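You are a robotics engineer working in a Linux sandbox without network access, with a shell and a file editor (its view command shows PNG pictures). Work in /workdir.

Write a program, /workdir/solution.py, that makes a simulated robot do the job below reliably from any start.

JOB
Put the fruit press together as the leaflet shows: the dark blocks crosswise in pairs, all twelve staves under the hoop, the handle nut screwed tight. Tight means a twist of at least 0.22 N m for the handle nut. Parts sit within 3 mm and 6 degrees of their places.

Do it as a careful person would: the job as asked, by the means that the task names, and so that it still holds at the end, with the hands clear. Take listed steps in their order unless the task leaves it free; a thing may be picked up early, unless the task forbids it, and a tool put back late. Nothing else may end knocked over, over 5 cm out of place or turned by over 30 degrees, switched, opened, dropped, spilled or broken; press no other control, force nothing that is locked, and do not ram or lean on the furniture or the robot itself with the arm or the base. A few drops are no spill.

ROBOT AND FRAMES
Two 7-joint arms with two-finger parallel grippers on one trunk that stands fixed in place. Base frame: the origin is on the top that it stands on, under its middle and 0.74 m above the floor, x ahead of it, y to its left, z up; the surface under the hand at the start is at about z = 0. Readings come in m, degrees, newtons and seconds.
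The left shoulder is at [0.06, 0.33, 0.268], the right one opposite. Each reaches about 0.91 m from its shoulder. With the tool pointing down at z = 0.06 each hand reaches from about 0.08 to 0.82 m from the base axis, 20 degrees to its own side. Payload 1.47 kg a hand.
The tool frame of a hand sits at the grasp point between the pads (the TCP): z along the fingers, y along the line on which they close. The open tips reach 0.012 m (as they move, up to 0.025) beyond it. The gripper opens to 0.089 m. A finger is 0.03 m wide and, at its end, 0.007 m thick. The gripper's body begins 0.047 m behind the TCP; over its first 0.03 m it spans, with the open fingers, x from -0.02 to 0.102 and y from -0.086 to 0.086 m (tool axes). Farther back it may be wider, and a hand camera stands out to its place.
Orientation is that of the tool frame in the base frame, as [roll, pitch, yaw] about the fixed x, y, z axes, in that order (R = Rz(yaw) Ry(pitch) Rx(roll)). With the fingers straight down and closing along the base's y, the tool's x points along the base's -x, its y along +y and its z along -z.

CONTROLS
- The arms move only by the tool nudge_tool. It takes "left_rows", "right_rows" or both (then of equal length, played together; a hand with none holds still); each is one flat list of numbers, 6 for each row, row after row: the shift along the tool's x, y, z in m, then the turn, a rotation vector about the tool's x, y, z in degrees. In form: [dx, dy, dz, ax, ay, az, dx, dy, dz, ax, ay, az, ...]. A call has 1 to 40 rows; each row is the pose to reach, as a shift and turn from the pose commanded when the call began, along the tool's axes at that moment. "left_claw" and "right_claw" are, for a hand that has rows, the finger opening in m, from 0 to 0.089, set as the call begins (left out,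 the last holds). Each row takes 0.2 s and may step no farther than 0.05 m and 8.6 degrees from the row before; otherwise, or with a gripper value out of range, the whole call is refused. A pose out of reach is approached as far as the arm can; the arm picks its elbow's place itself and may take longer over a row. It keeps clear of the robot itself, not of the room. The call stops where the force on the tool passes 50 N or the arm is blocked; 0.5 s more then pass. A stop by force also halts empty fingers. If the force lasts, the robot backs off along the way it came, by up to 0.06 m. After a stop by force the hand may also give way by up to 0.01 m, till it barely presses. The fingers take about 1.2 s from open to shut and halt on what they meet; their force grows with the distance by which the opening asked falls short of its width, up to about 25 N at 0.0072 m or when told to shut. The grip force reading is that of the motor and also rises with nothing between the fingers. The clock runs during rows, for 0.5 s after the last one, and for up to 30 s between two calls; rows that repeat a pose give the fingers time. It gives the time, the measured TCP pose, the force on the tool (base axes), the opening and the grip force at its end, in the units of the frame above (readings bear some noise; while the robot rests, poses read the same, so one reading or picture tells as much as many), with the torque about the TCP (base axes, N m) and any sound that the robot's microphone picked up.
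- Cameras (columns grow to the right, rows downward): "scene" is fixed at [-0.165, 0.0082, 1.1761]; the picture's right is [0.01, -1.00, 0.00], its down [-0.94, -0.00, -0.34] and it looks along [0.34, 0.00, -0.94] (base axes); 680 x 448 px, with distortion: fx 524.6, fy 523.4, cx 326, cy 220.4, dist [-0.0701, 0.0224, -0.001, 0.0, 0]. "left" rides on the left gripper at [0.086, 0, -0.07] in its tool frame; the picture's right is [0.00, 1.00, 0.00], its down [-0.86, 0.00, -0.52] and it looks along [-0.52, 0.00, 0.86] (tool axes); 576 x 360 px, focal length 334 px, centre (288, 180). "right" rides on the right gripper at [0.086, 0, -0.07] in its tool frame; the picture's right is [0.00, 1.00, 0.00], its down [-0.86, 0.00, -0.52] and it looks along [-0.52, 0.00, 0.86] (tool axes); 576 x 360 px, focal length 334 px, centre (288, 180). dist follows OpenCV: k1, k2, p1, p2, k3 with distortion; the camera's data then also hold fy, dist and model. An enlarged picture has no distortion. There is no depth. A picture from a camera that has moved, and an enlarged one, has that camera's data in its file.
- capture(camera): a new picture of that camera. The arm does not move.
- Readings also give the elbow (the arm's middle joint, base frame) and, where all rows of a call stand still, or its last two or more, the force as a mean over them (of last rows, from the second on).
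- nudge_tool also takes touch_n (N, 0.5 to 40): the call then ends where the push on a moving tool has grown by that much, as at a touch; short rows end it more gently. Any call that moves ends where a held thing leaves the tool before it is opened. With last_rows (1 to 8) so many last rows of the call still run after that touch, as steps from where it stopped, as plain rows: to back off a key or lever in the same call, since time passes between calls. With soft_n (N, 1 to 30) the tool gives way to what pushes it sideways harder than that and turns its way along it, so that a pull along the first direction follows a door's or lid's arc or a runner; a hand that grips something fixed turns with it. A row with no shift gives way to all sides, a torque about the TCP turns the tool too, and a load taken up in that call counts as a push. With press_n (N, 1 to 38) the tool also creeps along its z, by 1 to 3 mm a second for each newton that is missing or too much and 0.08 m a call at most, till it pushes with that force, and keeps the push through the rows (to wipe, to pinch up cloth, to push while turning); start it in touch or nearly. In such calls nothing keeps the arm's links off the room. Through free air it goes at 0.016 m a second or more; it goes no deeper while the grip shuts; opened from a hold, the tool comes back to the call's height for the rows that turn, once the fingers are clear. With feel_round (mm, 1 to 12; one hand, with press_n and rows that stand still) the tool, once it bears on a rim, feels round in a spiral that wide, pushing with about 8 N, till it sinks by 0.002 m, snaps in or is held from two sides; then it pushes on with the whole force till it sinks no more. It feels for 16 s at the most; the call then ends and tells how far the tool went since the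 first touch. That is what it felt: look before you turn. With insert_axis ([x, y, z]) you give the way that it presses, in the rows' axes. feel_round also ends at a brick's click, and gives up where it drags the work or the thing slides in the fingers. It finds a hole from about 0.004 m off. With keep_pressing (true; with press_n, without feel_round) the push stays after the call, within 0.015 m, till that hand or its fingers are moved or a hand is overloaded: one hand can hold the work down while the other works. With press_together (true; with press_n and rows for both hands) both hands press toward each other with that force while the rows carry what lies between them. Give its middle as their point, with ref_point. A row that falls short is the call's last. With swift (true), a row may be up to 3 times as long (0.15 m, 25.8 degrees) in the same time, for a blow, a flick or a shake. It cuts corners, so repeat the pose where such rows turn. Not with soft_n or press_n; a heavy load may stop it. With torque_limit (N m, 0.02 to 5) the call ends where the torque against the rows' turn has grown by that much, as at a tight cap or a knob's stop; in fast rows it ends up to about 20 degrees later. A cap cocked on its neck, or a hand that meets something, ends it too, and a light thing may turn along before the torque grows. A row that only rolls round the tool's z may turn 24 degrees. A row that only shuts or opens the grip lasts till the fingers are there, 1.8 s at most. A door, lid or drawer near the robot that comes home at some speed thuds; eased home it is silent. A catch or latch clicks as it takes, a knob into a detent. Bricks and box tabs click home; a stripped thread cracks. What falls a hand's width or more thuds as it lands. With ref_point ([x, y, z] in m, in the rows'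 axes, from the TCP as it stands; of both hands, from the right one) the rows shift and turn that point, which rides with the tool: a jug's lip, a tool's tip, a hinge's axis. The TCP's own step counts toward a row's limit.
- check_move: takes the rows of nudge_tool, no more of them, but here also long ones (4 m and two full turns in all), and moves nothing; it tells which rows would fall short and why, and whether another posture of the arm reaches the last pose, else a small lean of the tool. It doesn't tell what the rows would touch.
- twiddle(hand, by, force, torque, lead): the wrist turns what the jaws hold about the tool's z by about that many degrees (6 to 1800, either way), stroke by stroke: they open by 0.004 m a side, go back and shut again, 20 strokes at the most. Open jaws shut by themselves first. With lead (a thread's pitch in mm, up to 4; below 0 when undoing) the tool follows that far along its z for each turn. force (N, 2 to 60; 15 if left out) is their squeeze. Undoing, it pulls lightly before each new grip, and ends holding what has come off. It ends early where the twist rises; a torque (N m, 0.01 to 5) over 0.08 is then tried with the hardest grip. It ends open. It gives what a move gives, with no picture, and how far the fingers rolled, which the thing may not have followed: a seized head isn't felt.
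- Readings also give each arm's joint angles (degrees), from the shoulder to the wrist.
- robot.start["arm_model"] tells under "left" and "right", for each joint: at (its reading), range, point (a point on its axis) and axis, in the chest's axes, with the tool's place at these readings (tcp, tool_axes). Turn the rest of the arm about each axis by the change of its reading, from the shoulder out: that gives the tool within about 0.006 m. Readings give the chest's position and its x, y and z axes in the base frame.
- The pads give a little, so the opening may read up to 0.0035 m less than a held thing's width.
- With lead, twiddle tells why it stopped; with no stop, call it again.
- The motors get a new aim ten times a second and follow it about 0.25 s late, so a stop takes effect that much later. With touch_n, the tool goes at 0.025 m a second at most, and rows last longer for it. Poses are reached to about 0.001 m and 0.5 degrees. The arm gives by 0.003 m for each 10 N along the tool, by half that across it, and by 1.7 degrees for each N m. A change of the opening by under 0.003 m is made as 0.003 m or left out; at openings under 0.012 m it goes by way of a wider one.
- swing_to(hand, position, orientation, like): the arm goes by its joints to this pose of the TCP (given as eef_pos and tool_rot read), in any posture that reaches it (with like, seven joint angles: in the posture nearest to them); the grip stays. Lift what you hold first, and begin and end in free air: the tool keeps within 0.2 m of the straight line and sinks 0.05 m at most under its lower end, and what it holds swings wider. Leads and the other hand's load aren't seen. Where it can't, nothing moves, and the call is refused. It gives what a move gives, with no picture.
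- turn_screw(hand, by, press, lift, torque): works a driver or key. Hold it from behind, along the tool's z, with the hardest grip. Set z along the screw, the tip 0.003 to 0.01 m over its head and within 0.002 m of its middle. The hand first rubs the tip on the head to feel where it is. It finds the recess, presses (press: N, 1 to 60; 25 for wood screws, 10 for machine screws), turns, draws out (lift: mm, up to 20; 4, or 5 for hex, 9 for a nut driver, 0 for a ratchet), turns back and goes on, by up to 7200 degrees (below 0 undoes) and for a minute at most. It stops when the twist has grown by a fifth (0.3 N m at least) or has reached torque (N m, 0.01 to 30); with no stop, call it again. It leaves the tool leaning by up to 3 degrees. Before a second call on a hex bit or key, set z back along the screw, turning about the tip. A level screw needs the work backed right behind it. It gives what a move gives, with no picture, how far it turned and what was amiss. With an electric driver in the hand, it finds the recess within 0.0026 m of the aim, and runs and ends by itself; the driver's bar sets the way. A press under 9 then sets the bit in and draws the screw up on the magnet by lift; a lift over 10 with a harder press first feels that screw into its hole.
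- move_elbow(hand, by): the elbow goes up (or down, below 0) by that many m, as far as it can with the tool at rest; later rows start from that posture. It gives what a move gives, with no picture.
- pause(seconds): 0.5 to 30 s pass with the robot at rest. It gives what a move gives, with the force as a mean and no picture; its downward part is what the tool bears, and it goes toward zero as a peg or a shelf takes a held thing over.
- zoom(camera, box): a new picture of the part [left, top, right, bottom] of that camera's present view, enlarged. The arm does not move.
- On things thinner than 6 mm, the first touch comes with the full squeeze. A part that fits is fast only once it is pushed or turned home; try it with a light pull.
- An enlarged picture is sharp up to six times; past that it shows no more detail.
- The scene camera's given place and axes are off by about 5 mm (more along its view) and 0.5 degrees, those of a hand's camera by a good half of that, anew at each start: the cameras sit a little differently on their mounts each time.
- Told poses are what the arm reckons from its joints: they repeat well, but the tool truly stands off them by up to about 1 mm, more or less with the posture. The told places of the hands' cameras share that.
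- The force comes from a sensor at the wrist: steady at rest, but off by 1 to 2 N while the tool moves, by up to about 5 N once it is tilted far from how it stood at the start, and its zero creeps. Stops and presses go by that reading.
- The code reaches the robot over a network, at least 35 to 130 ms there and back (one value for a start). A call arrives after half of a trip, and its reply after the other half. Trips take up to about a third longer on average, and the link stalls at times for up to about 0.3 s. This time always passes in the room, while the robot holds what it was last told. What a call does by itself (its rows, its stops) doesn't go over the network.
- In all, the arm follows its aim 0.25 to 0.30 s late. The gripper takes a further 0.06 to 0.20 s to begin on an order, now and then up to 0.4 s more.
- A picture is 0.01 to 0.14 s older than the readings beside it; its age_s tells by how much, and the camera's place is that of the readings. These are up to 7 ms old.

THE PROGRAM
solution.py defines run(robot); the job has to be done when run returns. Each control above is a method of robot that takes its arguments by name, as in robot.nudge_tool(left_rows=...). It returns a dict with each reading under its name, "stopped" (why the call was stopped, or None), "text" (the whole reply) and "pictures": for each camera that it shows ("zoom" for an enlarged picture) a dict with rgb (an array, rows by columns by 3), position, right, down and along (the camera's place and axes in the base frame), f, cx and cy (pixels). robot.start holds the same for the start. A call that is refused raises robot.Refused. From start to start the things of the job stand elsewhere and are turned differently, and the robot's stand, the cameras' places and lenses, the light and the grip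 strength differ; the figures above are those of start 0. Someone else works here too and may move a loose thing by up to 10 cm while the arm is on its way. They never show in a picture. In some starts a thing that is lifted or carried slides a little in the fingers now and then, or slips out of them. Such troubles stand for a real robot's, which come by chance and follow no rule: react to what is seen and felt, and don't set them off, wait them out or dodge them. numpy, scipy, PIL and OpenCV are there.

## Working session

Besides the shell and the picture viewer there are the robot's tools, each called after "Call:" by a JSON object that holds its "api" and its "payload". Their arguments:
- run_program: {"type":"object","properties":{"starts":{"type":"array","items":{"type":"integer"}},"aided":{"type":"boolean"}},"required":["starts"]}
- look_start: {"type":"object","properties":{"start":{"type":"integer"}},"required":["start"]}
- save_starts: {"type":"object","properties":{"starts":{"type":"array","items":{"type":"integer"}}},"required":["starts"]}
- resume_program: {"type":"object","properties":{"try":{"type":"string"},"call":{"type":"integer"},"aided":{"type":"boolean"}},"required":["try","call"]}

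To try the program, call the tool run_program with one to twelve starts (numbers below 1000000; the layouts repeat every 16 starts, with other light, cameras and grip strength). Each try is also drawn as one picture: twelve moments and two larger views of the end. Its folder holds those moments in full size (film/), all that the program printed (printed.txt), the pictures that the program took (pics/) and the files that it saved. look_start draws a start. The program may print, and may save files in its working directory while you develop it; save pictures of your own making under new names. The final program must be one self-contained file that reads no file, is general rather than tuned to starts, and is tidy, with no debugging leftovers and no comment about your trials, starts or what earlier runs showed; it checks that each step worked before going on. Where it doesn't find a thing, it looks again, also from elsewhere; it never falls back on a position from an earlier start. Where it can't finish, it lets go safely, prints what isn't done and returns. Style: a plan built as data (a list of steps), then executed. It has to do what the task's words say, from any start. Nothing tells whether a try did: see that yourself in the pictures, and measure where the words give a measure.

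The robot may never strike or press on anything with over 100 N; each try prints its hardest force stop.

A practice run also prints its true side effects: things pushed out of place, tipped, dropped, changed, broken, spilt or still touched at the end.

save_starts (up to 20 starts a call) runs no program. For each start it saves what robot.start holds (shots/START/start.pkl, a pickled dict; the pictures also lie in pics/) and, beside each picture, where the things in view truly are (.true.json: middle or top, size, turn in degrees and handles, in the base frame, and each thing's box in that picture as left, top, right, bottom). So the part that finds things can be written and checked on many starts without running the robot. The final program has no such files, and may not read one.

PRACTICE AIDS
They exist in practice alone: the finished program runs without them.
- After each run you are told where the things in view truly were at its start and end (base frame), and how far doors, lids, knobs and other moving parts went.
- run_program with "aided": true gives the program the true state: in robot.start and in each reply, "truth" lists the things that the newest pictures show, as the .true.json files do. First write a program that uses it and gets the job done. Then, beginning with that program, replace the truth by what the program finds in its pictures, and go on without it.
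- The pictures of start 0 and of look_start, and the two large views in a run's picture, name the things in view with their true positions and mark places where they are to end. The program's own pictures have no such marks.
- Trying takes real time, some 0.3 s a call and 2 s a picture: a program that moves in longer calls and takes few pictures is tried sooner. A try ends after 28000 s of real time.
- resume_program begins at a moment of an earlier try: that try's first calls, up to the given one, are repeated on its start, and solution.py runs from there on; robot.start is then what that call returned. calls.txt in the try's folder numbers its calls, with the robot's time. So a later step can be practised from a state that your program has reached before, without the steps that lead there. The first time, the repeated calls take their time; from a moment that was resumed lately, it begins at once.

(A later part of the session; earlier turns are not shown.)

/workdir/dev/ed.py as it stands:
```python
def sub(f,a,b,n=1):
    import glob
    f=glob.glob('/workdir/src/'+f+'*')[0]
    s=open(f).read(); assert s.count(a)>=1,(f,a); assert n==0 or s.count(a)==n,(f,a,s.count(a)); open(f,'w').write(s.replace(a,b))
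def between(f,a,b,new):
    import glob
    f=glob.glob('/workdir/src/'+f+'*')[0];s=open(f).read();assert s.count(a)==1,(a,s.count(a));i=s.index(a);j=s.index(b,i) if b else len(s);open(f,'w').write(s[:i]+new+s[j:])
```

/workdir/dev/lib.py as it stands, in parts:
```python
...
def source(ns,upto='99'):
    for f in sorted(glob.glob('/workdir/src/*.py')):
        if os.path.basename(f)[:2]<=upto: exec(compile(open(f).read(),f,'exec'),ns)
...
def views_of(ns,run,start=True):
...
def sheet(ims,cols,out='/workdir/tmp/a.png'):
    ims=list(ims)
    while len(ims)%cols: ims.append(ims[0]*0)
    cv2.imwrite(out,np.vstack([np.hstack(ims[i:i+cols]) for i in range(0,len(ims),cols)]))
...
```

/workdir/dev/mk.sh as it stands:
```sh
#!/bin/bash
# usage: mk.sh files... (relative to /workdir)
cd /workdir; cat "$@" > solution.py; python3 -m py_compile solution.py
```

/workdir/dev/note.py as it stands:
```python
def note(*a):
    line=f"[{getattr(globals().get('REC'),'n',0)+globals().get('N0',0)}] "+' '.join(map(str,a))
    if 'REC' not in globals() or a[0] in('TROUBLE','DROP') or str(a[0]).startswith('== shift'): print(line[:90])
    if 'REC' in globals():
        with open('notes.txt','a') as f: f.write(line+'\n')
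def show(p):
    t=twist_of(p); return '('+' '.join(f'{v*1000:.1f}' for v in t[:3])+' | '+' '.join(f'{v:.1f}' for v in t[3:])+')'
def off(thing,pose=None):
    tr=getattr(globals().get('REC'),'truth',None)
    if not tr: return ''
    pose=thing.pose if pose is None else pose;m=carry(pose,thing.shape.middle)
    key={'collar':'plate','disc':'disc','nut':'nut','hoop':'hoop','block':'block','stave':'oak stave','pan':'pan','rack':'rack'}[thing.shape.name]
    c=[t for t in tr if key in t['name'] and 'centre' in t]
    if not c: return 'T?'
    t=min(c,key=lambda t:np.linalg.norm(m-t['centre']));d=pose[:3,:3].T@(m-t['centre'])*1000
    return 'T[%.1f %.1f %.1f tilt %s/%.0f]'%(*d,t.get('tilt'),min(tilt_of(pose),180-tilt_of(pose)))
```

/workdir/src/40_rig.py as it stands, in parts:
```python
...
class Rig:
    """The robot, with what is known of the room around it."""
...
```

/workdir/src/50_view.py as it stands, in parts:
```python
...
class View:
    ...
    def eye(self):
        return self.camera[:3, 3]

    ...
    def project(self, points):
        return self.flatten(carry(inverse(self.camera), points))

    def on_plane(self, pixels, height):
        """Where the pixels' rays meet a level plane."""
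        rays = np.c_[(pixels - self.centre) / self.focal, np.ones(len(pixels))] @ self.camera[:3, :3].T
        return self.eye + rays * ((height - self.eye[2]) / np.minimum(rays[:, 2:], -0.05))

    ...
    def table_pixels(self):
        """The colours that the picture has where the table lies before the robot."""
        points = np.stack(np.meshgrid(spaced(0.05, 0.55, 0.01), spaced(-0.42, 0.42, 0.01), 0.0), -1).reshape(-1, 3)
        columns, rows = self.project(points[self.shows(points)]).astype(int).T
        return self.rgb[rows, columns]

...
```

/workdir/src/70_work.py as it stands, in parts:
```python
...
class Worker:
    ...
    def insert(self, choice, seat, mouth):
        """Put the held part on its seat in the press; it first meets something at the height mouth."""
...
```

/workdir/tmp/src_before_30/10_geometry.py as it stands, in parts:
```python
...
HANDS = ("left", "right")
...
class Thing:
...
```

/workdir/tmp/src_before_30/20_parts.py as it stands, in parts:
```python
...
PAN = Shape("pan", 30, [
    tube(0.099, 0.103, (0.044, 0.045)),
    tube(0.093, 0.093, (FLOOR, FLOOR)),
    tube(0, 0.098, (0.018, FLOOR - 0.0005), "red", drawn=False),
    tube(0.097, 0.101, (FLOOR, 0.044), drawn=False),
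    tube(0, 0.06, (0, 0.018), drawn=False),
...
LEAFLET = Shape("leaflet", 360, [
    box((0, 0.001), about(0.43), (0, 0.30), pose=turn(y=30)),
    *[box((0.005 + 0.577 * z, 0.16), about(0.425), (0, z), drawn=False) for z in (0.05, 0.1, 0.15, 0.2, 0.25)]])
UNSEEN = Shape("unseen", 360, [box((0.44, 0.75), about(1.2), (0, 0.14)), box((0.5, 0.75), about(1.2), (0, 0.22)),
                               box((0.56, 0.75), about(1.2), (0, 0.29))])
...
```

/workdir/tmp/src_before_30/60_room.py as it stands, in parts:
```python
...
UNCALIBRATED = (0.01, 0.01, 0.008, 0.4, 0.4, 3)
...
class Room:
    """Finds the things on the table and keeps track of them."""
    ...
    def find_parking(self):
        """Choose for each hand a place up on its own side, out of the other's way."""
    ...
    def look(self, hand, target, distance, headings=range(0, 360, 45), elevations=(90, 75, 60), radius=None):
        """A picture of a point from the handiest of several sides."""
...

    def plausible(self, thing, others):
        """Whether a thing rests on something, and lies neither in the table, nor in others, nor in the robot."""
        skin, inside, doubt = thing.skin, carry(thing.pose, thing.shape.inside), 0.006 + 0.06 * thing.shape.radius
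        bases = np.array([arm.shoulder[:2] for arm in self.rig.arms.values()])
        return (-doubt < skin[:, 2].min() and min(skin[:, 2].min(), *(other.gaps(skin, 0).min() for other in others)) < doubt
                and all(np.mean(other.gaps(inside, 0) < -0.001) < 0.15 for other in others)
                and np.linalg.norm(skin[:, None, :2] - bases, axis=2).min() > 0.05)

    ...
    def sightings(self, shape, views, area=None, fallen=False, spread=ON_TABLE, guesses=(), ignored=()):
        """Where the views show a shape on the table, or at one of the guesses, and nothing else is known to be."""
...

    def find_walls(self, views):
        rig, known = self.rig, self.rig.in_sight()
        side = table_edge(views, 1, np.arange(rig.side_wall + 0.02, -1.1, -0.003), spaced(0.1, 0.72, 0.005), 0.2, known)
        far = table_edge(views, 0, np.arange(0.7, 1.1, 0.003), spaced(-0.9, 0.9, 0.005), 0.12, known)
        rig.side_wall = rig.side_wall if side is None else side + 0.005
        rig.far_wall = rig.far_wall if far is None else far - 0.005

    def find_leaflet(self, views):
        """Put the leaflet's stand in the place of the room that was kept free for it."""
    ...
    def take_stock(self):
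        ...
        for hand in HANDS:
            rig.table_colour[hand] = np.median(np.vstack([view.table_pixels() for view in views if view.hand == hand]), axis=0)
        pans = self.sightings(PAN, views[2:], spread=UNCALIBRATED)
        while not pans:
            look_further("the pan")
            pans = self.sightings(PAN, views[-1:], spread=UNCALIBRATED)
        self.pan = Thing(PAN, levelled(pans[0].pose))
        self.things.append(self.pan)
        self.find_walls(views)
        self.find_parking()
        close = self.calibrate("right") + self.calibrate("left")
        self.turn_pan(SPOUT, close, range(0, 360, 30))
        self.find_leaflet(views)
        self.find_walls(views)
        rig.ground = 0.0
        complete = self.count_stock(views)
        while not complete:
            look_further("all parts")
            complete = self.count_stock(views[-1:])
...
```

View /workdir/runs/030_start74/film.png

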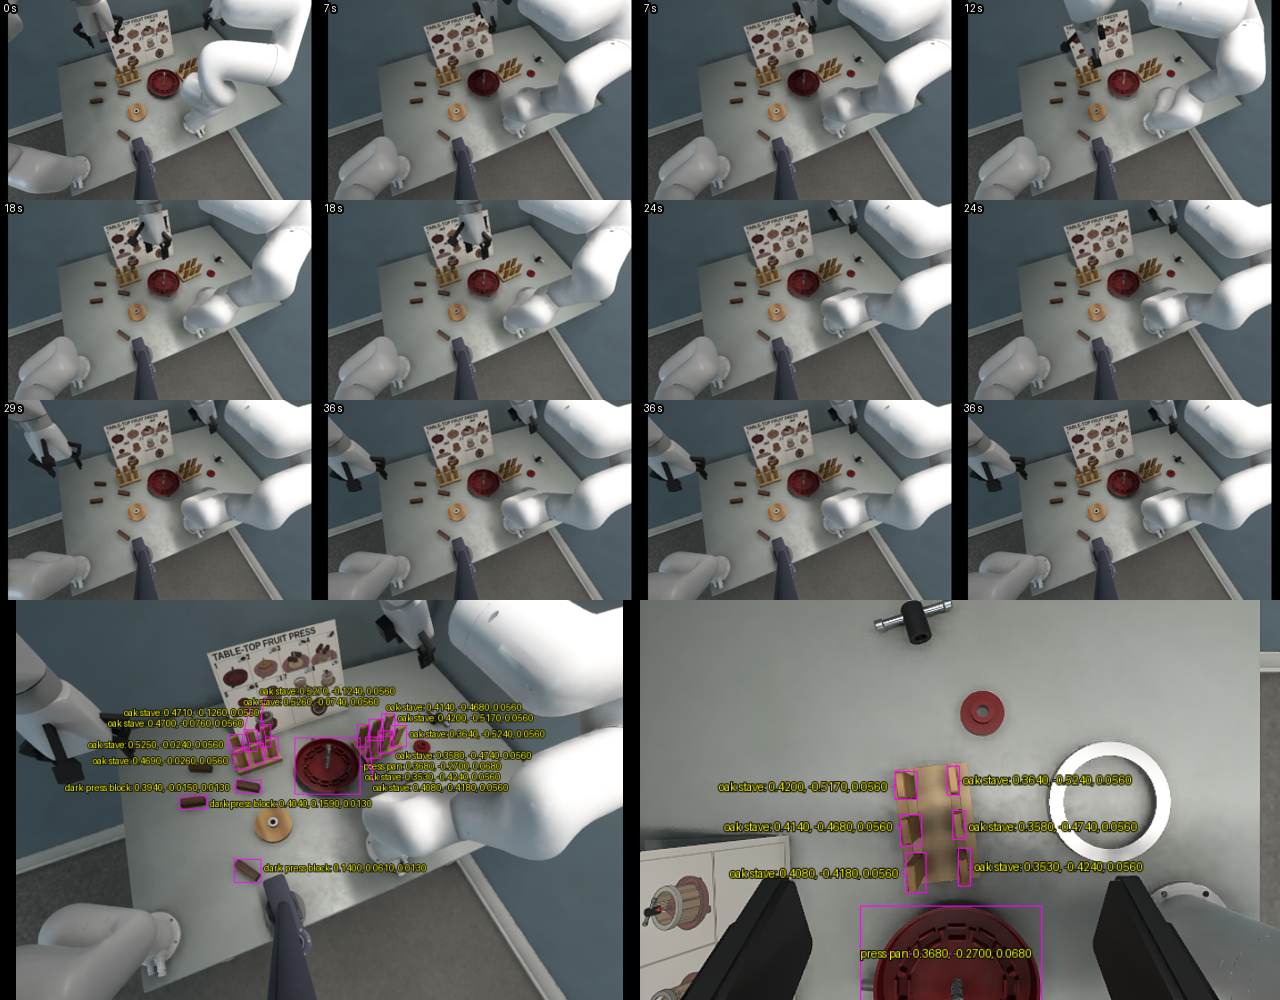

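```bash
cd /workdir; cat dev/lib.py; cat dev/t_wall.py; for d in runs/*start58; do echo $d; grep -h "walls" $d/notes.txt | cut -c1-700; done; for f in runs/0[12]*/notes.txt runs/030*/notes.txt; do s=$(echo $f | sed 's/.*start\([0-9]*\).*/\1/'); echo -n "$((s%16)) $s "; grep -h "walls" $f | cut -d' ' -f3,4,9,10 | cut -c1-60; echo; done | grep . | sort -n | awk 'NF>2'
```

```text
"""offline helpers: load the sources, replay records"""
import pickle,glob,sys,time,os,json
import numpy as np, cv2
np.set_printoptions(precision=4,suppress=True,linewidth=200)
def source(ns,upto='99'):
    for f in sorted(glob.glob('/workdir/src/*.py')):
        if os.path.basename(f)[:2]<=upto: exec(compile(open(f).read(),f,'exec'),ns)
def record(run):
    out=[];f=open(run+'/calls.pkl','rb')
    while True:
        try: out.append(pickle.load(f))
        except EOFError: return out
def decode(rep):
    if isinstance(rep,dict) and rep.get('pictures'):
        rep=dict(rep);rep['pictures']={c:{a:(cv2.imdecode(np.frombuffer(b,np.uint8),1) if a=='rgb' else b) for a,b in p.items()} for c,p in rep['pictures'].items()}
    return rep
class Stub:
    class Refused(Exception): pass
    def __init__(s,start): s.start=start
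def views_of(ns,run,start=True):
    rec=record(run);rig=ns['Rig'](Stub(decode(rec[0][2])));vs=[]
    if start: vs=[ns['View'](rig,h,rig.robot.start['pictures'][h]) for h in('left','right')]
    for v in vs: v.n=0
    for n,(name,k,rep) in enumerate(rec[1:],1):
        if not isinstance(rep,dict): continue
        if 'left_eef_pos' in rep: rig.state=rep
        if name in('capture','zoom'):
            vs.append(ns['View'](rig,k['camera'],decode(rep)['pictures']['zoom' if name=='zoom' else k['camera']]));vs[-1].n=n
    return rig,vs
def truth(layout): return json.load(open(f'/workdir/shots/{layout%16}/pics/000_scene.true.json'))['things']
def draw(view,things,others=(),sc=1,label=''):
    im=cv2.resize(np.clip(view.rgb[:,:,::-1],0,255).astype(np.uint8),None,fx=sc,fy=sc,interpolation=cv2.INTER_CUBIC)
    for t in things:
        o=view.outline(t,others)
        for u in (view.project(o.points)+.5)*sc:
            if 0<=u[0]<im.shape[1]-1 and 0<=u[1]<im.shape[0]-1: im[int(u[1]),int(u[0])]=(0,255,0); im[int(u[1]),int(u[0])+1]=(0,255,0)
    cv2.putText(im,label,(4,14),0,.5,(0,255,255),1)
    return im
def sheet(ims,cols,out='/workdir/tmp/a.png'):
    ims=list(ims)
    while len(ims)%cols: ims.append(ims[0]*0)
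    cv2.imwrite(out,np.vstack([np.hstack(ims[i:i+cols]) for i in range(0,len(ims),cols)]))
class End(BaseException): pass
class Replay:
    """gives the recorded replies in their order"""
    class Refused(Exception): pass
    def __init__(s,run,upto=10**9):
        s.rec=record(run);s.start=decode(s.rec[0][2]);s.i=0;s.n=0;s.upto=upto
    def __getattr__(s,name):
        def call(**k):
            s.i+=1
            if s.i>=len(s.rec) or s.n>=s.upto or s.rec[s.i][0]!=name:
                print('replay ends at',s.n,'asked',name,'had',s.rec[s.i][0] if s.i<len(s.rec) else None); raise End
            if isinstance(s.rec[s.i][2],str): raise s.Refused(s.rec[s.i][2])
            s.n+=1; return decode(s.rec[s.i][2])
        return call
def calls(run,a=0,b=10**9):
    n=0
    for name,k,rep in record(run)[1:]:
        n+=isinstance(rep,dict)
        if not a<=n<=b: continue
        if isinstance(rep,str): print(n,name,'REFUSED',rep);continue
        h=k.get('hand') or k.get('camera') or ('left' if 'left_rows' in k else 'right')
        o={a:b for a,b in k.items() if not a.endswith('rows') and a not in('position','orientation','like','hand','camera')}
        if h+'_eef_pos' in rep and name not in('capture','zoom'): print(n,name[:5],h[0],o or '',rep[h+'_eef_pos'],rep[h+'_tool_rot'],'F',rep[h+'_contact_force'],'w',rep[h+'_opening'],rep['clock'],rep['stopped'] or '')
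        else: print(n,name,h[0])
class Fake:
    """kinematic stand-in"""
    class Refused(Exception): pass
    def __init__(s,ns,L):
        s.ns=ns;s.start=pickle.load(open(f'/workdir/shots/{L}/start.pkl','rb'));s.st=dict(s.start);s.n=0
    def swing_to(s,hand,position,orientation,like):
        s.st=dict(s.st);s.st[hand+'_eef_pos']=position;s.st[hand+'_tool_rot']=orientation;s.st[hand+'_joint angles']=like;s.n+=1;return s.st
    def nudge_tool(s,**k):
        from scipy.spatial.transform import Rotation as R
        s.st=dict(s.st);s.n+=1
        for h in('left','right'):
            if h+'_rows' in k:
                p0=s.rig.pose(h);q=s.rig.posture(h)[None]
                for row in np.reshape(k[h+'_rows'],(-1,6)):
                    p=p0@s.ns['pose_of'](row);q,ok=s.rig.arms[h].solve(p,q)
                s.st[h+'_eef_pos']=p[:3,3].tolist();s.st[h+'_tool_rot']=R.from_matrix(p[:3,:3]).as_euler('xyz',degrees=True).tolist();s.st[h+'_joint angles']=q[0].tolist()
                if h+'_claw' in k: s.st[h+'_opening']=k[h+'_claw']
        return s.st
def fake_room(ns,L):
    f=Fake(ns,L);rig=ns['Rig'](f);f.rig=rig;room=ns['Room'](rig);d=pickle.load(open(f'/workdir/tmp/room{L}.pkl','rb'))
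    sh={ns[k].name:ns[k] for k in'PAN DISC BLOCK COLLAR STAVE HOOP NUT RACK LEAFLET UNSEEN CAMERA_POLE'.split()}
    rig.things[:]=[ns['Thing'](sh[n],p) for n,p in d['things']];rig.side_wall=d['side'];rig.far_wall=d['far']
    room.pan=[t for t in rig.things if t.shape is ns['PAN']][0];room.find_parking()
    return rig,room
def state_of(run,n=10**9):
    fs=sorted((int(f[:-4].split('_')[-1]),f) for f in glob.glob(run+'/state_*.pkl'))
    fs=[f for k,f in fs if k<=n] or [fs[0][1]]
    return pickle.load(open(fs[-1],'rb'))
def shapes(ns): return {ns[k].name:ns[k] for k in'PAN DISC BLOCK COLLAR STAVE HOOP NUT RACK LEAFLET UNSEEN CAMERA_POLE'.split()}
def true_pose(ns,t,tool=None):
    """pose of an upright truth thing"""
    return ns['shift'](*t['centre'])@ns['turn'](z=t['yaw'])@ns['shift'](z=-t['size'][2]/2)
def held_views(ns,run):
    """(n, view, shape name, nominal in-hand pose by truth at the grip, truth entry, things)"""
    rec=record(run);rig=ns['Rig'](Stub(decode(rec[0][2])));d=state_of(run);rig.camera_error=d['err'];rig.table_colour=d['tc']
    n=0;held={};sh=shapes(ns);last=None
    for name,k,rep in rec[1:]:
        if not isinstance(rep,dict): continue
        n+=1
        if 'left_eef_pos' in rep: rig.state=rep
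        for h in('left','right'):
            if h+'_claw' in k:
                held.pop(h,None)
                if k[h+'_claw']==0 and last:
                    tool=rig.pose(h);c=[t for t in last if t['name'] in('oak stave','dark press block')]
                    t=min(c,key=lambda t:np.linalg.norm(tool[:3,3]-t['centre']),default=None)
                    if t and np.linalg.norm(tool[:3,3]-t['centre'])<.06 and min(abs(rig.opening(h)-.01),abs(rig.opening(h)-.074))<.002:
                        p=true_pose(ns,t)
                        if t['name']!='oak stave' and t['size'][0]>t['size'][1]: p=p@ns['turn'](z=90)
                        held[h]=(t['name'],np.linalg.inv(tool)@p)
        if name in('capture','zoom'):
            last=rep.get('truth');h=k['camera']
            if h in held and last:
                v=ns['View'](rig,h,decode(rep)['pictures']['zoom' if name=='zoom' else h]);v.n=n
                t=min([t for t in last if t['name']==held[h][0]],key=lambda t:np.linalg.norm(v.tool[:3,3]-t['centre']),default=None)
                if t and np.linalg.norm(v.tool[:3,3]-t['centre'])<.08:
                    things=[ns['Thing'](sh[a],p) for a,p,s in state_of(run,n)['things'] if s is not None or a=='pan']
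                    yield n,v,held[h][0].split()[-1],held[h][1],t,things
def scene_at(ns,run,n):
    """rig, room and the views of a run, with the things as the last checkpoint before call n had them"""
    rig,vs=views_of(ns,run,False);d=state_of(run,n);sh=shapes(ns);room=ns['Room'](rig);rig.things[:]=[]
    for a,p,s in d['things']:
        rig.things.append(ns['Thing'](sh[a],p))
        if s is not None: room.seated[rig.things[-1]]=s
    room.pan=[t for t in rig.things if t.shape is ns['PAN']][0];rig.camera_error=d['err'];rig.table_colour=d['tc'];rig.side_wall=d['side'];rig.far_wall=d['far']
    return rig,room,{v.n:v for v in vs}
def state_at(run,n):
    k=0;st=None
    for name,a,rep in record(run)[1:]:
        if isinstance(rep,dict):
            k+=1
            if 'left_eef_pos' in rep: st=rep
            if k==n: return st,a
def gaps_report(ns,rig,hand,q):
    arm=rig.arms[hand];c=arm.balls(np.array([q]))[0];r=arm.radii;m=arm.ball_links>=2;out=[]
    for t in rig.things:
        g=t.gaps(c[m],r[m]);out.append((g.min(),t.shape.name,int(arm.ball_links[m][g.argmin()])))
    out+=[((c[m,2]-r[m]).min(),'table',0),((c[m,1]-r[m]-rig.side_wall).min(),'side',0),((rig.far_wall-c[m,0]-r[m]).min(),'far',0)]
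    oc,orr=rig.body(rig.other(hand));g=np.linalg.norm(c[m][:,None]-oc,axis=2)-r[m][:,None]-orr;out.append((g.min(),'other',int(arm.ball_links[m][g.min(1).argmin()])))
    return [(round(float(g)*1000),n,l) for g,n,l in sorted(out)[:3]]
import sys;sys.path.insert(0,'/workdir/dev')
from lib import *
source(globals());note=print
for run in sorted(glob.glob('runs/00[89]_*'))[int(sys.argv[1])::2]:
    t=time.time()
    rig,vs=views_of(globals(),run);rig.side_wall=-.46
    for h in HANDS: rig.table_colour[h]=np.median(np.vstack([v.table_pixels() for v in vs if v.hand==h]),0)
    room=Room(rig);rig.things.append(Thing(UNSEEN,np.eye(4)))
    room.pan=room.sightings(PAN,vs[2:])[0];rig.things.append(room.pan);t1=time.time()
    room.find_walls(vs);t2=time.time();room.find_leaflet(vs);t3=time.time();ok=room.count_stock(vs[:1:-1]+vs[:2])
    print(run[-2:],round(rig.side_wall,3),round(rig.far_wall,3),ok,np.round([t1-t,t2-t1,t3-t2,time.time()-t3]),' '.join(f"{t.shape.name[:3]}({t.pose[0,3]:.2f},{t.pose[1,3]:.2f}"+(f",{heading_of(t.pose):.0f})" if t.shape in(PAN,LEAFLET) else ")") for t in rig.things[1:] if t.shape not in(STAVE,RACK)),flush=True)
runs/026_start58
[32] walls -0.907370357535909 0.785 [('pole', [0.0, 0.0], 0), ('pan', [0.36, -0.271], 0), ('leaflet', [0.577, -0.248], 2), ('rack', [0.502, -0.075], 2), ('rack', [0.385, -0.471], 7), ('disc', [0.241, -0.049], 0), ('hoop', [0.161, -0.499], 0), ('collar', [0.325, -0.616], 0), ('block', [0.395, -0.016], 147), ('block', [0.138, 0.062], 125), ('block', [0.405, 0.161], 168), ('block', [0.523, 0.112], 156), ('nut', [0.407, -0.709], -166)]
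0 48 -0.7135529262183337 0.788 ('pan', [0.36,
0 64 -0.7100031173021986 0.72 ('pan', [0.36,
1 49 -0.7087520463470346 0.794 ('pan', [0.36,
1 65 -0.7090409696215684 0.788 ('pan', [0.361,
2 50 -0.5588435816479552 0.72 ('pan', [0.36,
2 66 -0.5597653449907615 0.72 ('pan', [0.361,
2 82 -0.5598667292105045 0.791 ('pan', [0.36,
3 51 -0.6104971891549054 0.788 ('pan', [0.241,
3 67 -0.6099292478402176 0.788 ('pan', [0.241,
4 52 -0.4575773594243297 0.737 ('pan', [0.31,
4 52 -0.4575773594243297 0.737 ('pan', [0.31,
4 68 -0.458 0.743 ('pan', [0.311,
5 53 -0.6577706546080888 0.791 ('pan', [0.36,
5 69 -0.6591170009816912 0.791 ('pan', [0.36,
6 54 -0.8103916530347306 0.788 ('pan', [0.206,
6 70 -0.8077457593054188 0.785 ('pan', [0.205,
7 55 -0.5099368373380646 0.785 ('pan', [0.289,
7 71 -0.5079077605224798 0.785 ('pan', [0.289,
7 87 -0.509019675343757 0.785 ('pan', [0.29,
8 56 -0.5600000000000002 0.788 ('pan', [0.36,
8 72 -0.5600000000000002 0.788 ('pan', [0.359,
9 41 -0.5090000000000001 0.72 ('pan', [0.359,
9 57 -0.5090000000000001 0.72 ('pan', [0.36,
9 73 -0.5052379531854231 0.72 ('pan', [0.36,
10 58 -0.907370357535909 0.785 ('pan', [0.36,
11 59 -0.7070810669960573 0.72 ('pan', [0.36,
12 44 -0.5604865453600092 0.734 ('pan', [0.309,
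12 60 -0.5573480017689837 0.743 ('pan', [0.311,
12 76 -0.5630000000000001 0.743 ('pan', [0.311,
13 45 -0.6098159836014648 0.743 ('pan', [0.31,
13 61 -0.6109757804361544 0.731 ('pan', [0.309,
14 46 -0.6074977848047918 0.72 ('pan', [0.361,
14 62 -0.61059904237682 0.791 ('pan', [0.359,
15 47 -0.611632945693273 0.791 ('pan', [0.36,
15 63 -0.6072144713414986 0.785 ('pan', [0.36,
```

```bash
cd /workdir; cat > tmp/t9.py <<'E'
import sys;sys.path.insert(0,'/workdir/dev')
from lib import *
source(globals());note=lambda *a:None
ims=[]
for run in ('runs/030_start74','runs/026_start58'):
    rig,vs=views_of(globals(),run);vs=vs[:8];rig.state=rig.robot.start;r0=Rig(rig.robot);rig.side_wall=r0.side_wall
    for h in HANDS: rig.table_colour[h]=np.median(np.vstack([v.table_pixels() for v in vs if v.hand==h]),0)
    room=Room(rig);rig.things.append(Thing(UNSEEN,np.eye(4)))
    room.pan=room.sightings(PAN,vs[2:],spread=UNCALIBRATED)[0];rig.things.append(room.pan)
    print(run,'before',rig.side_wall);room.find_walls(vs);print(rig.side_wall,rig.far_wall)
    v=vs[5];print(v.on_plane(np.array([[0,0],[288,0],[575,0]]),0))
    im=np.clip(v.rgb[:,:,::-1],0,255).astype(np.uint8).copy()
    for y in (-0.8,-0.85,-0.91):
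        for u in v.project(np.c_[np.linspace(0.1,.72,30),np.full(30,y),np.zeros(30)]): cv2.circle(im,(int(u[0]),int(u[1])),1,(0,255,0),-1)
    ims.append(im)
sheet(ims,2)
E
export OMP_NUM_THREADS=1 OPENBLAS_NUM_THREADS=1; python3 tmp/t9.py
```

```text
runs/030_start74 before -0.5763508360836544
-0.5763508360836544 0.72
[[ 0.7916 -0.771   0.    ]
 [ 0.3588 -0.7689  0.    ]
 [-0.0712 -0.7667  0.    ]]
runs/026_start58 before -0.48337035753590857
-0.911370357535909 0.794
[[ 0.0284 -0.2632  0.    ]
 [ 0.3591 -0.2625  0.    ]
 [ 0.6871 -0.2619  0.    ]]
```

View /workdir/tmp/a.png

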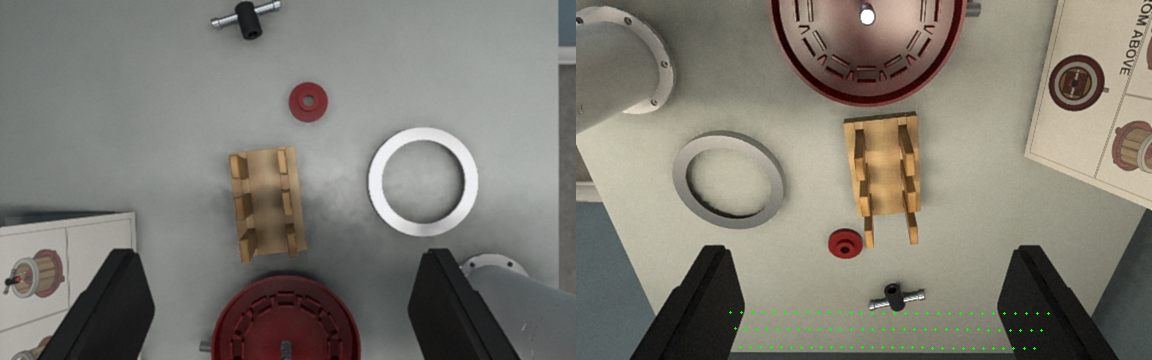

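```bash
cd /workdir; cat > tmp/e.py <<'E'
import sys;sys.path.insert(0,'/workdir/dev')
from ed import *
sub('60','''    def plausible(self, thing, others):''','''    def views_aside(self):
        """Slanting pictures of the table beyond the side wall as it is assumed."""
        for x in (0.36, 0.48, 0.24):
            try:
                yield self.look("right", (x, self.rig.side_wall - 0.15, 0), 0.6, (-90, -110, -70), (50, 42, 58))
            except OutOfReach:
                continue

    def plausible(self, thing, others):''')
sub('60','''    def find_walls(self, views):
''','''    def find_walls(self, views):
        """Set the walls to the table's edges where the views show these, and tell whether they show the side edge."""
''')
sub('60','''        rig.far_wall = rig.far_wall if far is None else far - 0.005
''','''        rig.far_wall = rig.far_wall if far is None else far - 0.005
        return side is not None
''')
sub('60','''        self.find_walls(views)
        self.find_parking()
''','''        for view in () if self.find_walls(views) else self.views_aside():
            views.append(view)
            note("TROUBLE", "aside")
            if self.find_walls(views):
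                break
        self.find_parking()
''')
E
python3 tmp/e.py; cat dev/p_stock.py; cat > dev/p_stock2.py <<'E'
_plan=build_plan
def build_plan(): return _plan()[:1]
_ts=Room.take_stock
def _take(s):
    _ts(s);print('walls %.3f %.3f'%(s.rig.side_wall,s.rig.far_wall),[t.shape.name for t in s.things if t.shape in(LEAFLET,UNSEEN)],len(s.things))
Room.take_stock=_take
E
dev/mk.sh src/[1-8]* dev/note.py dev/state.py dev/p_stock2.py dev/rec.py
```

```text
def run(robot):
    rig=Rig(robot);room=Room(rig);room.take_stock()
```

Call:
{"api": "run_program", "payload": {"starts": [74,90,106,122,86,102], "aided": true}}

```text
start 74: the program ran to its end; ended at 94 s after 49 calls; force stops 0; side effects: none; picture: runs/031_start74/film.png
truly, at the start (base frame, m): press pan middle [0.368, -0.27, 0.068], turned -90.0 degrees; oak stave middle [0.469, -0.026, 0.056], turned 1.0 degrees; oak stave middle [0.47, -0.076, 0.056], turned 1.0 degrees; oak stave middle [0.471, -0.126, 0.056], turned 1.0 degrees; oak stave middle [0.525, -0.024, 0.056], turned 1.0 degrees; oak stave middle [0.526, -0.074, 0.056], turned 1.0 degrees; oak stave middle [0.527, -0.124, 0.056], turned 1.0 degrees; oak stave middle [0.353, -0.424, 0.056], turned 7.0 degrees; oak stave middle [0.358, -0.474, 0.056], turned 7.0 degrees; oak stave middle [0.364, -0.524, 0.056], turned 7.0 degrees; oak stave middle [0.408, -0.418, 0.056], turned 7.0 degrees; oak stave middle [0.414, -0.468, 0.056], turned 7.0 degrees; oak stave middle [0.42, -0.517, 0.056], turned 7.0 degrees; dark press block middle [0.404, 0.159, 0.013], turned -103.0 degrees; dark press block middle [0.394, -0.015, 0.013], turned 56.0 degrees; dark press block middle [0.14, 0.061, 0.013], turned 34.0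 degrees
truly, at the end (base frame, m): press pan middle [0.368, -0.27, 0.068], turned -90.0 degrees; oak stave middle [0.469, -0.026, 0.056], turned 1.0 degrees; oak stave middle [0.47, -0.076, 0.056], turned 1.0 degrees; oak stave middle [0.471, -0.126, 0.056], turned 1.0 degrees; oak stave middle [0.525, -0.024, 0.056], turned 1.0 degrees; oak stave middle [0.526, -0.074, 0.056], turned 1.0 degrees; oak stave middle [0.527, -0.124, 0.056], turned 1.0 degrees; oak stave middle [0.353, -0.424, 0.056], turned 7.0 degrees; oak stave middle [0.358, -0.474, 0.056], turned 7.0 degrees; oak stave middle [0.364, -0.524, 0.056], turned 7.0 degrees; oak stave middle [0.408, -0.418, 0.056], turned 7.0 degrees; oak stave middle [0.414, -0.468, 0.056], turned 7.0 degrees; oak stave middle [0.42, -0.517, 0.056], turned 7.0 degrees; dark press block middle [0.404, 0.159, 0.013], turned -103.0 degrees; dark press block middle [0.394, -0.015, 0.013], turned 56.0 degrees; dark press block middle [0.14, 0.061, 0.013], turned 34.0 degrees
[24] TROUBLE aside
walls -0.907 0.785 ['leaflet'] 25
The press is put together.
calls 49 real 241 cpu 68

start 90: the program ran to its end; ended at 97 s after 49 calls; force stops 0; side effects: none; picture: runs/031_start90/film.png
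truly, at the start (base frame, m): press pan middle [0.368, -0.27, 0.068], turned -90.0 degrees; oak stave middle [0.469, -0.026, 0.056], turned 1.0 degrees; oak stave middle [0.47, -0.076, 0.056], turned 1.0 degrees; oak stave middle [0.471, -0.126, 0.056], turned 1.0 degrees; oak stave middle [0.525, -0.024, 0.056], turned 1.0 degrees; oak stave middle [0.526, -0.074, 0.056], turned 1.0 degrees; oak stave middle [0.527, -0.124, 0.056], turned 1.0 degrees; oak stave middle [0.353, -0.424, 0.056], turned 7.0 degrees; oak stave middle [0.358, -0.474, 0.056], turned 7.0 degrees; oak stave middle [0.364, -0.524, 0.056], turned 7.0 degrees; oak stave middle [0.408, -0.418, 0.056], turned 7.0 degrees; oak stave middle [0.414, -0.468, 0.056], turned 7.0 degrees; oak stave middle [0.42, -0.517, 0.056], turned 7.0 degrees; dark press block middle [0.404, 0.159, 0.013], turned -103.0 degrees; dark press block middle [0.394, -0.015, 0.013], turned 56.0 degrees; dark press block middle [0.14, 0.062, 0.013], turned 34.0 degrees
truly, at the end (base frame, m): press pan middle [0.368, -0.27, 0.068], turned -90.0 degrees; oak stave middle [0.353, -0.424, 0.056], turned 7.0 degrees; oak stave middle [0.358, -0.474, 0.056], turned 7.0 degrees; oak stave middle [0.364, -0.524, 0.056], turned 7.0 degrees; oak stave middle [0.408, -0.418, 0.056], turned 7.0 degrees; oak stave middle [0.414, -0.468, 0.056], turned 7.0 degrees; oak stave middle [0.42, -0.517, 0.056], turned 7.0 degrees; dark press block middle [0.404, 0.159, 0.013], turned -103.0 degrees; dark press block middle [0.394, -0.015, 0.013], turned 56.0 degrees; dark press block middle [0.14, 0.062, 0.013], turned 34.0 degrees; dark press block middle [0.521, 0.11, 0.013], turned -115.0 degrees; oak pressing disc middle [0.242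, -0.049, 0.015], turned -176.0 degrees; pressure plate middle [0.327, -0.616, 0.01], turned -104.0 degrees; basket hoop middle [0.161, -0.498, 0.009], turned 112.0 degrees; handle nut middle [0.413, -0.732, 0.016], turned 17.0 degrees; stave holder middle [0.498, -0.075, 0.01], turned -89.0 degrees
[24] TROUBLE aside
walls -0.907 0.788 ['leaflet'] 25
The press is put together.
calls 49 real 241 cpu 66

start 106: the program ran to its end; ended at 99 s after 49 calls; force stops 0; side effects: none; picture: runs/031_start106/film.png
truly, at the start (base frame, m): press pan middle [0.368, -0.27, 0.068], turned -90.0 degrees; oak stave middle [0.469, -0.026, 0.056], turned 1.0 degrees; oak stave middle [0.47, -0.076, 0.056], turned 1.0 degrees; oak stave middle [0.471, -0.126, 0.056], turned 1.0 degrees; oak stave middle [0.525, -0.024, 0.056], turned 1.0 degrees; oak stave middle [0.526, -0.074, 0.056], turned 1.0 degrees; oak stave middle [0.527, -0.124, 0.056], turned 1.0 degrees; oak stave middle [0.353, -0.424, 0.056], turned 7.0 degrees; oak stave middle [0.358, -0.474, 0.056], turned 7.0 degrees; oak stave middle [0.364, -0.524, 0.056], turned 7.0 degrees; oak stave middle [0.408, -0.418, 0.056], turned 7.0 degrees; oak stave middle [0.414, -0.468, 0.056], turned 7.0 degrees; oak stave middle [0.42, -0.517, 0.056], turned 7.0 degrees; dark press block middle [0.404, 0.159, 0.013], turned -103.0 degrees; dark press block middle [0.394, -0.015, 0.013], turned 56.0 degrees; dark press block middle [0.14, 0.061, 0.013], turned 34.0 degrees
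truly, at the end (base frame, m): press pan middle [0.368, -0.27, 0.068], turned -90.0 degrees; oak stave middle [0.469, -0.026, 0.056], turned 1.0 degrees; oak stave middle [0.47, -0.076, 0.056], turned 1.0 degrees; oak stave middle [0.471, -0.126, 0.056], turned 1.0 degrees; oak stave middle [0.525, -0.024, 0.056], turned 1.0 degrees; oak stave middle [0.526, -0.074, 0.056], turned 1.0 degrees; oak stave middle [0.527, -0.124, 0.056], turned 1.0 degrees; oak stave middle [0.353, -0.424, 0.056], turned 7.0 degrees; oak stave middle [0.358, -0.474, 0.056], turned 7.0 degrees; oak stave middle [0.364, -0.524, 0.056], turned 7.0 degrees; oak stave middle [0.408, -0.418, 0.056], turned 7.0 degrees; oak stave middle [0.414, -0.468, 0.056], turned 7.0 degrees; oak stave middle [0.42, -0.517, 0.056], turned 7.0 degrees; dark press block middle [0.404, 0.159, 0.013], turned -103.0 degrees; dark press block middle [0.394, -0.015, 0.013], turned 56.0 degrees; dark press block middle [0.14, 0.061, 0.013], turned 34.0 degrees
[24] TROUBLE aside
walls -0.908 0.788 ['leaflet'] 25
The press is put together.
calls 49 real 244 cpu 68

start 122: the program ran to its end; ended at 82 s after 44 calls; force stops 0; side effects: none; picture: runs/031_start122/film.png
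truly, at the start (base frame, m): press pan middle [0.368, -0.27, 0.068], turned -90.0 degrees; oak stave middle [0.469, -0.026, 0.056], turned 1.0 degrees; oak stave middle [0.47, -0.076, 0.056], turned 1.0 degrees; oak stave middle [0.471, -0.126, 0.056], turned 1.0 degrees; oak stave middle [0.525, -0.024, 0.056], turned 1.0 degrees; oak stave middle [0.526, -0.074, 0.056], turned 1.0 degrees; oak stave middle [0.527, -0.124, 0.056], turned 1.0 degrees; oak stave middle [0.353, -0.424, 0.056], turned 7.0 degrees; oak stave middle [0.358, -0.474, 0.056], turned 7.0 degrees; oak stave middle [0.364, -0.524, 0.056], turned 7.0 degrees; oak stave middle [0.408, -0.418, 0.056], turned 7.0 degrees; oak stave middle [0.414, -0.468, 0.056], turned 7.0 degrees; oak stave middle [0.42, -0.517, 0.056], turned 7.0 degrees; dark press block middle [0.404, 0.159, 0.013], turned -103.0 degrees; dark press block middle [0.394, -0.015, 0.013], turned 56.0 degrees; dark press block middle [0.14, 0.062, 0.013], turned 34.0 degrees
truly, at the end (base frame, m): press pan middle [0.368, -0.27, 0.068], turned -90.0 degrees; oak stave middle [0.353, -0.424, 0.056], turned 7.0 degrees; oak stave middle [0.358, -0.474, 0.056], turned 7.0 degrees; oak stave middle [0.364, -0.524, 0.056], turned 7.0 degrees; oak stave middle [0.408, -0.418, 0.056], turned 7.0 degrees; oak stave middle [0.414, -0.468, 0.056], turned 7.0 degrees; oak stave middle [0.42, -0.517, 0.056], turned 7.0 degrees; dark press block middle [0.404, 0.159, 0.013], turned -103.0 degrees; dark press block middle [0.394, -0.015, 0.013], turned 56.0 degrees; dark press block middle [0.14, 0.062, 0.013], turned 34.0 degrees; dark press block middle [0.521, 0.11, 0.013], turned -115.0 degrees; oak pressing disc middle [0.242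, -0.049, 0.015], turned -176.0 degrees; pressure plate middle [0.327, -0.616, 0.01], turned -104.0 degrees; basket hoop middle [0.161, -0.498, 0.009], turned 112.0 degrees; handle nut middle [0.413, -0.732, 0.016], turned 17.0 degrees; stave holder middle [0.498, -0.075, 0.01], turned -89.0 degrees
walls -0.911 0.788 ['leaflet'] 25
The press is put together.
calls 44 real 199 cpu 64

start 86: the program ran to its end; ended at 101 s after 50 calls; force stops 0; side effects: none; picture: runs/031_start86/film.png
truly, at the start (base frame, m): press pan middle [0.213, -0.062, 0.068], turned -70.0 degrees; oak stave middle [0.435, 0.021, 0.056], turned 20.0 degrees; oak stave middle [0.453, -0.026, 0.056], turned 20.0 degrees; oak stave middle [0.47, -0.073, 0.056], turned 20.0 degrees; oak stave middle [0.488, 0.04, 0.056], turned 20.0 degrees; oak stave middle [0.505, -0.007, 0.056], turned 20.0 degrees; oak stave middle [0.522, -0.053, 0.056], turned 20.0 degrees; oak stave middle [0.383, -0.344, 0.056], turned 22.0 degrees; oak stave middle [0.401, -0.391, 0.056], turned 22.0 degrees; oak stave middle [0.42, -0.437, 0.056], turned 22.0 degrees; oak stave middle [0.435, -0.323, 0.056], turned 22.0 degrees; oak stave middle [0.453, -0.37, 0.056], turned 22.0 degrees; oak stave middle [0.472, -0.416, 0.056], turned 22.0 degrees; dark press block middle [0.336, 0.159, 0.013], turned -11.0 degrees; dark press block middle [0.441, 0.147, 0.013], turned -177.0 degrees; dark press block middle [0.165, 0.128, 0.013], turned -110.0 degrees
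truly, at the end (base frame, m): press pan middle [0.213, -0.062, 0.068], turned -70.0 degrees; oak stave middle [0.435, 0.021, 0.056], turned 20.0 degrees; oak stave middle [0.383, -0.344, 0.056], turned 22.0 degrees; oak stave middle [0.401, -0.391, 0.056], turned 22.0 degrees; oak stave middle [0.42, -0.437, 0.056], turned 22.0 degrees; oak stave middle [0.435, -0.323, 0.056], turned 22.0 degrees; oak stave middle [0.453, -0.37, 0.056], turned 22.0 degrees; oak stave middle [0.472, -0.416, 0.056], turned 22.0 degrees; dark press block middle [0.336, 0.159, 0.013], turned -11.0 degrees; dark press block middle [0.441, 0.147, 0.013], turned -177.0 degrees; dark press block middle [0.165, 0.128, 0.013], turned -110.0 degrees; dark press block middle [0.386, 0.254, 0.013], turned 92.0 degrees; pressure plate middle [0.135, -0.562, 0.01], turned 172.0 degrees; basket hoop middle [0.217, -0.332, 0.009], turned -100.0 degrees; handle nut middle [0.531, -0.528, 0.016], turned 12.0 degrees; stave holder middle [0.427, -0.38, 0.01], turned -68.0 degrees
walls -0.808 0.791 ['leaflet'] 25
The press is put together.
calls 50 real 240 cpu 70

start 102: the program ran to its end; ended at 95 s after 50 calls; force stops 0; side effects: none; picture: runs/031_start102/film.png
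truly, at the start (base frame, m): press pan middle [0.213, -0.062, 0.068], turned -70.0 degrees; oak stave middle [0.435, 0.021, 0.056], turned 20.0 degrees; oak stave middle [0.453, -0.026, 0.056], turned 20.0 degrees; oak stave middle [0.47, -0.073, 0.056], turned 20.0 degrees; oak stave middle [0.488, 0.04, 0.056], turned 20.0 degrees; oak stave middle [0.505, -0.007, 0.056], turned 20.0 degrees; oak stave middle [0.522, -0.053, 0.056], turned 20.0 degrees; oak stave middle [0.383, -0.344, 0.056], turned 22.0 degrees; oak stave middle [0.401, -0.391, 0.056], turned 22.0 degrees; oak stave middle [0.42, -0.437, 0.056], turned 22.0 degrees; oak stave middle [0.435, -0.323, 0.056], turned 22.0 degrees; oak stave middle [0.453, -0.37, 0.056], turned 22.0 degrees; oak stave middle [0.472, -0.416, 0.056], turned 22.0 degrees; dark press block middle [0.336, 0.159, 0.013], turned -11.0 degrees; dark press block middle [0.441, 0.147, 0.013], turned -177.0 degrees; dark press block middle [0.165, 0.128, 0.013], turned -110.0 degrees
truly, at the end (base frame, m): press pan middle [0.213, -0.062, 0.068], turned -70.0 degrees; oak stave middle [0.435, 0.021, 0.056], turned 20.0 degrees; oak stave middle [0.453, -0.026, 0.056], turned 20.0 degrees; oak stave middle [0.47, -0.073, 0.056], turned 20.0 degrees; oak stave middle [0.488, 0.04, 0.056], turned 20.0 degrees; oak stave middle [0.505, -0.007, 0.056], turned 20.0 degrees; oak stave middle [0.522, -0.053, 0.056], turned 20.0 degrees; oak stave middle [0.383, -0.344, 0.056], turned 22.0 degrees; oak stave middle [0.401, -0.391, 0.056], turned 22.0 degrees; oak stave middle [0.42, -0.437, 0.056], turned 22.0 degrees; oak stave middle [0.435, -0.323, 0.056], turned 22.0 degrees; oak stave middle [0.453, -0.37, 0.056], turned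 22.0 degrees; oak stave middle [0.472, -0.416, 0.056], turned 22.0 degrees; dark press block middle [0.336, 0.159, 0.013], turned -11.0 degrees; dark press block middle [0.441, 0.147, 0.013], turned -177.0 degrees; dark press block middle [0.165, 0.128, 0.013], turned -110.0 degrees
[18] TROUBLE aside
walls -0.807 0.791 ['leaflet'] 25
The press is put together.
calls 50 real 239 cpu 71
```

```bash
cd /workdir; cat dev/blocks.py; grep -n "== block\|placed\|STEP [1-7] \|TROUBLE\|lower\|in hand\| pan " runs/030_start82/notes.txt | sed -n 1,50p | cut -c1-170
```

```text
import sys;sys.path.insert(0,'/workdir/dev')
from lib import *
allv=[]
for run in sorted(sum((glob.glob('runs/'+p) for p in sys.argv[1:]),[])):
    if not os.path.exists(run+'/calls.pkl'): continue
    pan=None;best={}
    for name,k,rep in record(run):
        if not isinstance(rep,dict) or not rep.get('truth'): continue
        for t in rep['truth']:
            if t['name']=='press pan': pan=t
        if pan is None: continue
        a=np.radians(pan['yaw']+90);Rm=np.array([[np.cos(a),-np.sin(a)],[np.sin(a),np.cos(a)]]);c=np.array(pan['centre'][:2])-Rm@(.0085,0)
        for t in rep['truth']:
            if 'block' in t['name']:
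                p=Rm.T@(np.array(t['centre'][:2])-c);z=t['centre'][2]
                for i,(s,h) in enumerate((((-.029,0),.059),((.029,0),.059),((0,-.029),.085),((0,.029),.085))):
                    if abs(z-h)<.002 and np.linalg.norm(p-s)<.012: best[i]=((p-s)*1000,(t['yaw']-pan['yaw']+45)%90-45)
    print(run[5:],' '.join('(%4.1f %4.1f|%2.0f)'%(*best[i][0],best[i][1]) for i in sorted(best)))
    allv+=[b[0] for b in best.values()]
allv=np.array(allv);d=np.linalg.norm(allv-0,axis=1);print(len(d),allv.mean(0),allv.std(0),np.sort(d)[-8:])
1:[0] STEP 0 find the pan and the parts 0
2:[29] turn pan [2.5 2.5 2.9]
4:[46] turn pan [2.7 2.7 3. ]
9:[46] STEP 1 put the oak disc on the spindle 98
13:[61] in hand (0.1 0.5 0.2 | 0.1 -0.1 -0.0) [0.96 0.81 0.78] T?
14:[61] pan (-0.3 0.2 -0.5 | 0.0 -0.0 -0.2) [0.94 0.98 0.45]
15:[69] lower (-0.0 0.6 0.9 | 0.1 -0.0 -0.3) [-0.8  1.5  0.5] (0, 0)
16:[72] pan (-0.5 -0.1 -0.3 | 0.1 0.0 0.2) [0.92 0.92 0.51]
17:[72] placed (-0.3 0.1 1.3 | -0.0 -0.0 -0.0) [0.99 0.91 0.51] T?
18:[72] STEP 2 lay a dark block on the disc (1 of 2) 168
19:[72] == block left 0.49 0
22:[89] in hand (0.1 0.4 0.1 | 0.1 0.1 -0.0) [0.99 0.99 0.88] T[-0.4 0.7 0.6 tilt 0/0]
23:[89] pan (1.0 -0.6 0.5 | -0.0 0.1 0.0) [0.92 0.9  0.68]
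24:[96] lower (0.3 -0.0 0.6 | -0.0 0.1 -0.1) [0.1 0.9 0.5] (0, 0)
25:[99] pan (-0.0 0.1 0.3 | -0.0 0.1 -0.0) [0.94 0.93 0.76]
26:[99] placed (-0.0 0.3 0.7 | 0.0 0.1 -0.3) [0.93 1.   0.83] T[-0.6 0.5 0.3 tilt 0/0]
27:[99] STEP 3 lay a dark block on the disc (2 of 2) 212
28:[99] == block left 0.49 1
31:[107] TROUBLE the block is not where it was
33:[114] == block left 0.86 1
36:[125] in hand (-0.1 -0.4 0.1 | 0.2 0.1 -0.2) [0.92 1.   0.87] T[-1.7 1.1 0.8 tilt 0/0]
37:[125] pan (0.6 0.5 0.1 | -0.1 0.1 0.0) [0.84 0.97 0.74]
38:[133] lower (-0.3 0.4 0.8 | -0.3 0.1 0.0) [0.1 0.6 1. ] (0, 0)
39:[136] pan (-0.3 -0.3 0.0 | -0.1 0.1 0.0) [0.85 0.98 0.76]
40:[136] placed (-0.4 1.5 0.5 | -0.0 0.1 -0.0) [0.99 0.95 1.  ] T[-0.9 -1.4 -0.0 tilt 0/0]
41:[136] STEP 4 lay a dark block crosswise on the first pair (1 of 2) 271
42:[136] == block left 2.16 3
45:[144] TROUBLE the block is not where it was
47:[154] == block left 2.37 2
50:[176] in hand (0.0 0.3 0.7 | 0.0 -0.8 -0.1) [0.97 0.98 0.94] T[-0.2 0.7 1.4 tilt 0/1]
51:[176] pan (-0.5 0.3 0.1 | -0.0 0.1 -0.0) [0.93 0.91 0.65]
52:[184] lower (0.6 0.1 0.4 | 0.2 0.3 -0.2) [-0.8  1.   1.4] (0, 0)
53:[187] pan (-0.2 0.1 0.2 | -0.1 0.1 0.0) [0.94 0.94 0.92]
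54:[187] placed (0.3 -0.4 0.2 | 0.0 0.4 -0.4) [0.95 1.   1.  ] T[-0.0 0.2 0.3 tilt 0/0]
55:[187] STEP 5 lay a dark block crosswise on the first pair (2 of 2) 353
56:[187] == block left 2.85 3
59:[203] in hand (0.2 0.6 0.4 | 0.0 -0.4 0.0) [1.   0.81 0.95] T[-56.5 0.2 97.9 tilt 0/0]
60:[203] pan (1.1 0.8 -0.3 | 0.0 -0.2 0.1) [0.91 0.99 0.38]
61:[209] lower (-0.0 1.0 0.9 | 0.1 0.0 -0.0) [1.5 0.8 0.1] (0, 0)
62:[212] pan (-0.4 0.2 -0.3 | -0.0 -0.2 -0.1) [0.93 0.98 0.41]
63:[212] placed (0.2 1.5 0.3 | 0.0 -0.0 -0.4) [0.98 1.   1.  ] T[-30.0 29.8 25.6 tilt 0/0]
64:[212] STEP 6 put the red collar on the spindle 391
68:[227] in hand (-0.2 0.4 -0.2 | -0.0 0.0 -0.0) [0.89 1.   0.75] T?
69:[227] pan (-0.4 -0.8 -0.4 | -0.0 0.0 -0.0) [0.93 0.8  0.57]
70:[235] lower (-0.6 -0.4 0.9 | 0.0 -0.1 0.1) [ 1.4  0.6 -2.3] (0, 0)
71:[238] pan (-0.1 0.3 0.0 | 0.0 -0.1 0.1) [0.92 0.85 0.63]
72:[238] placed (-0.2 -0.9 0.2 | -0.0 -0.1 0.0) [1.  1.  0.8] T?
73:[238] STEP 7 stand a stave in its slot (1 of 12) 435
77:[251] in hand (-0.3 -0.0 0.3 | -0.1 -0.0 -0.1) [1.   0.89 0.57] T[0.5 -0.7 0.2 tilt 0/0]
78:[251] pan (-0.6 -0.5 -0.0 | 0.0 0.0 0.0) [0.9  0.98 0.64]
```

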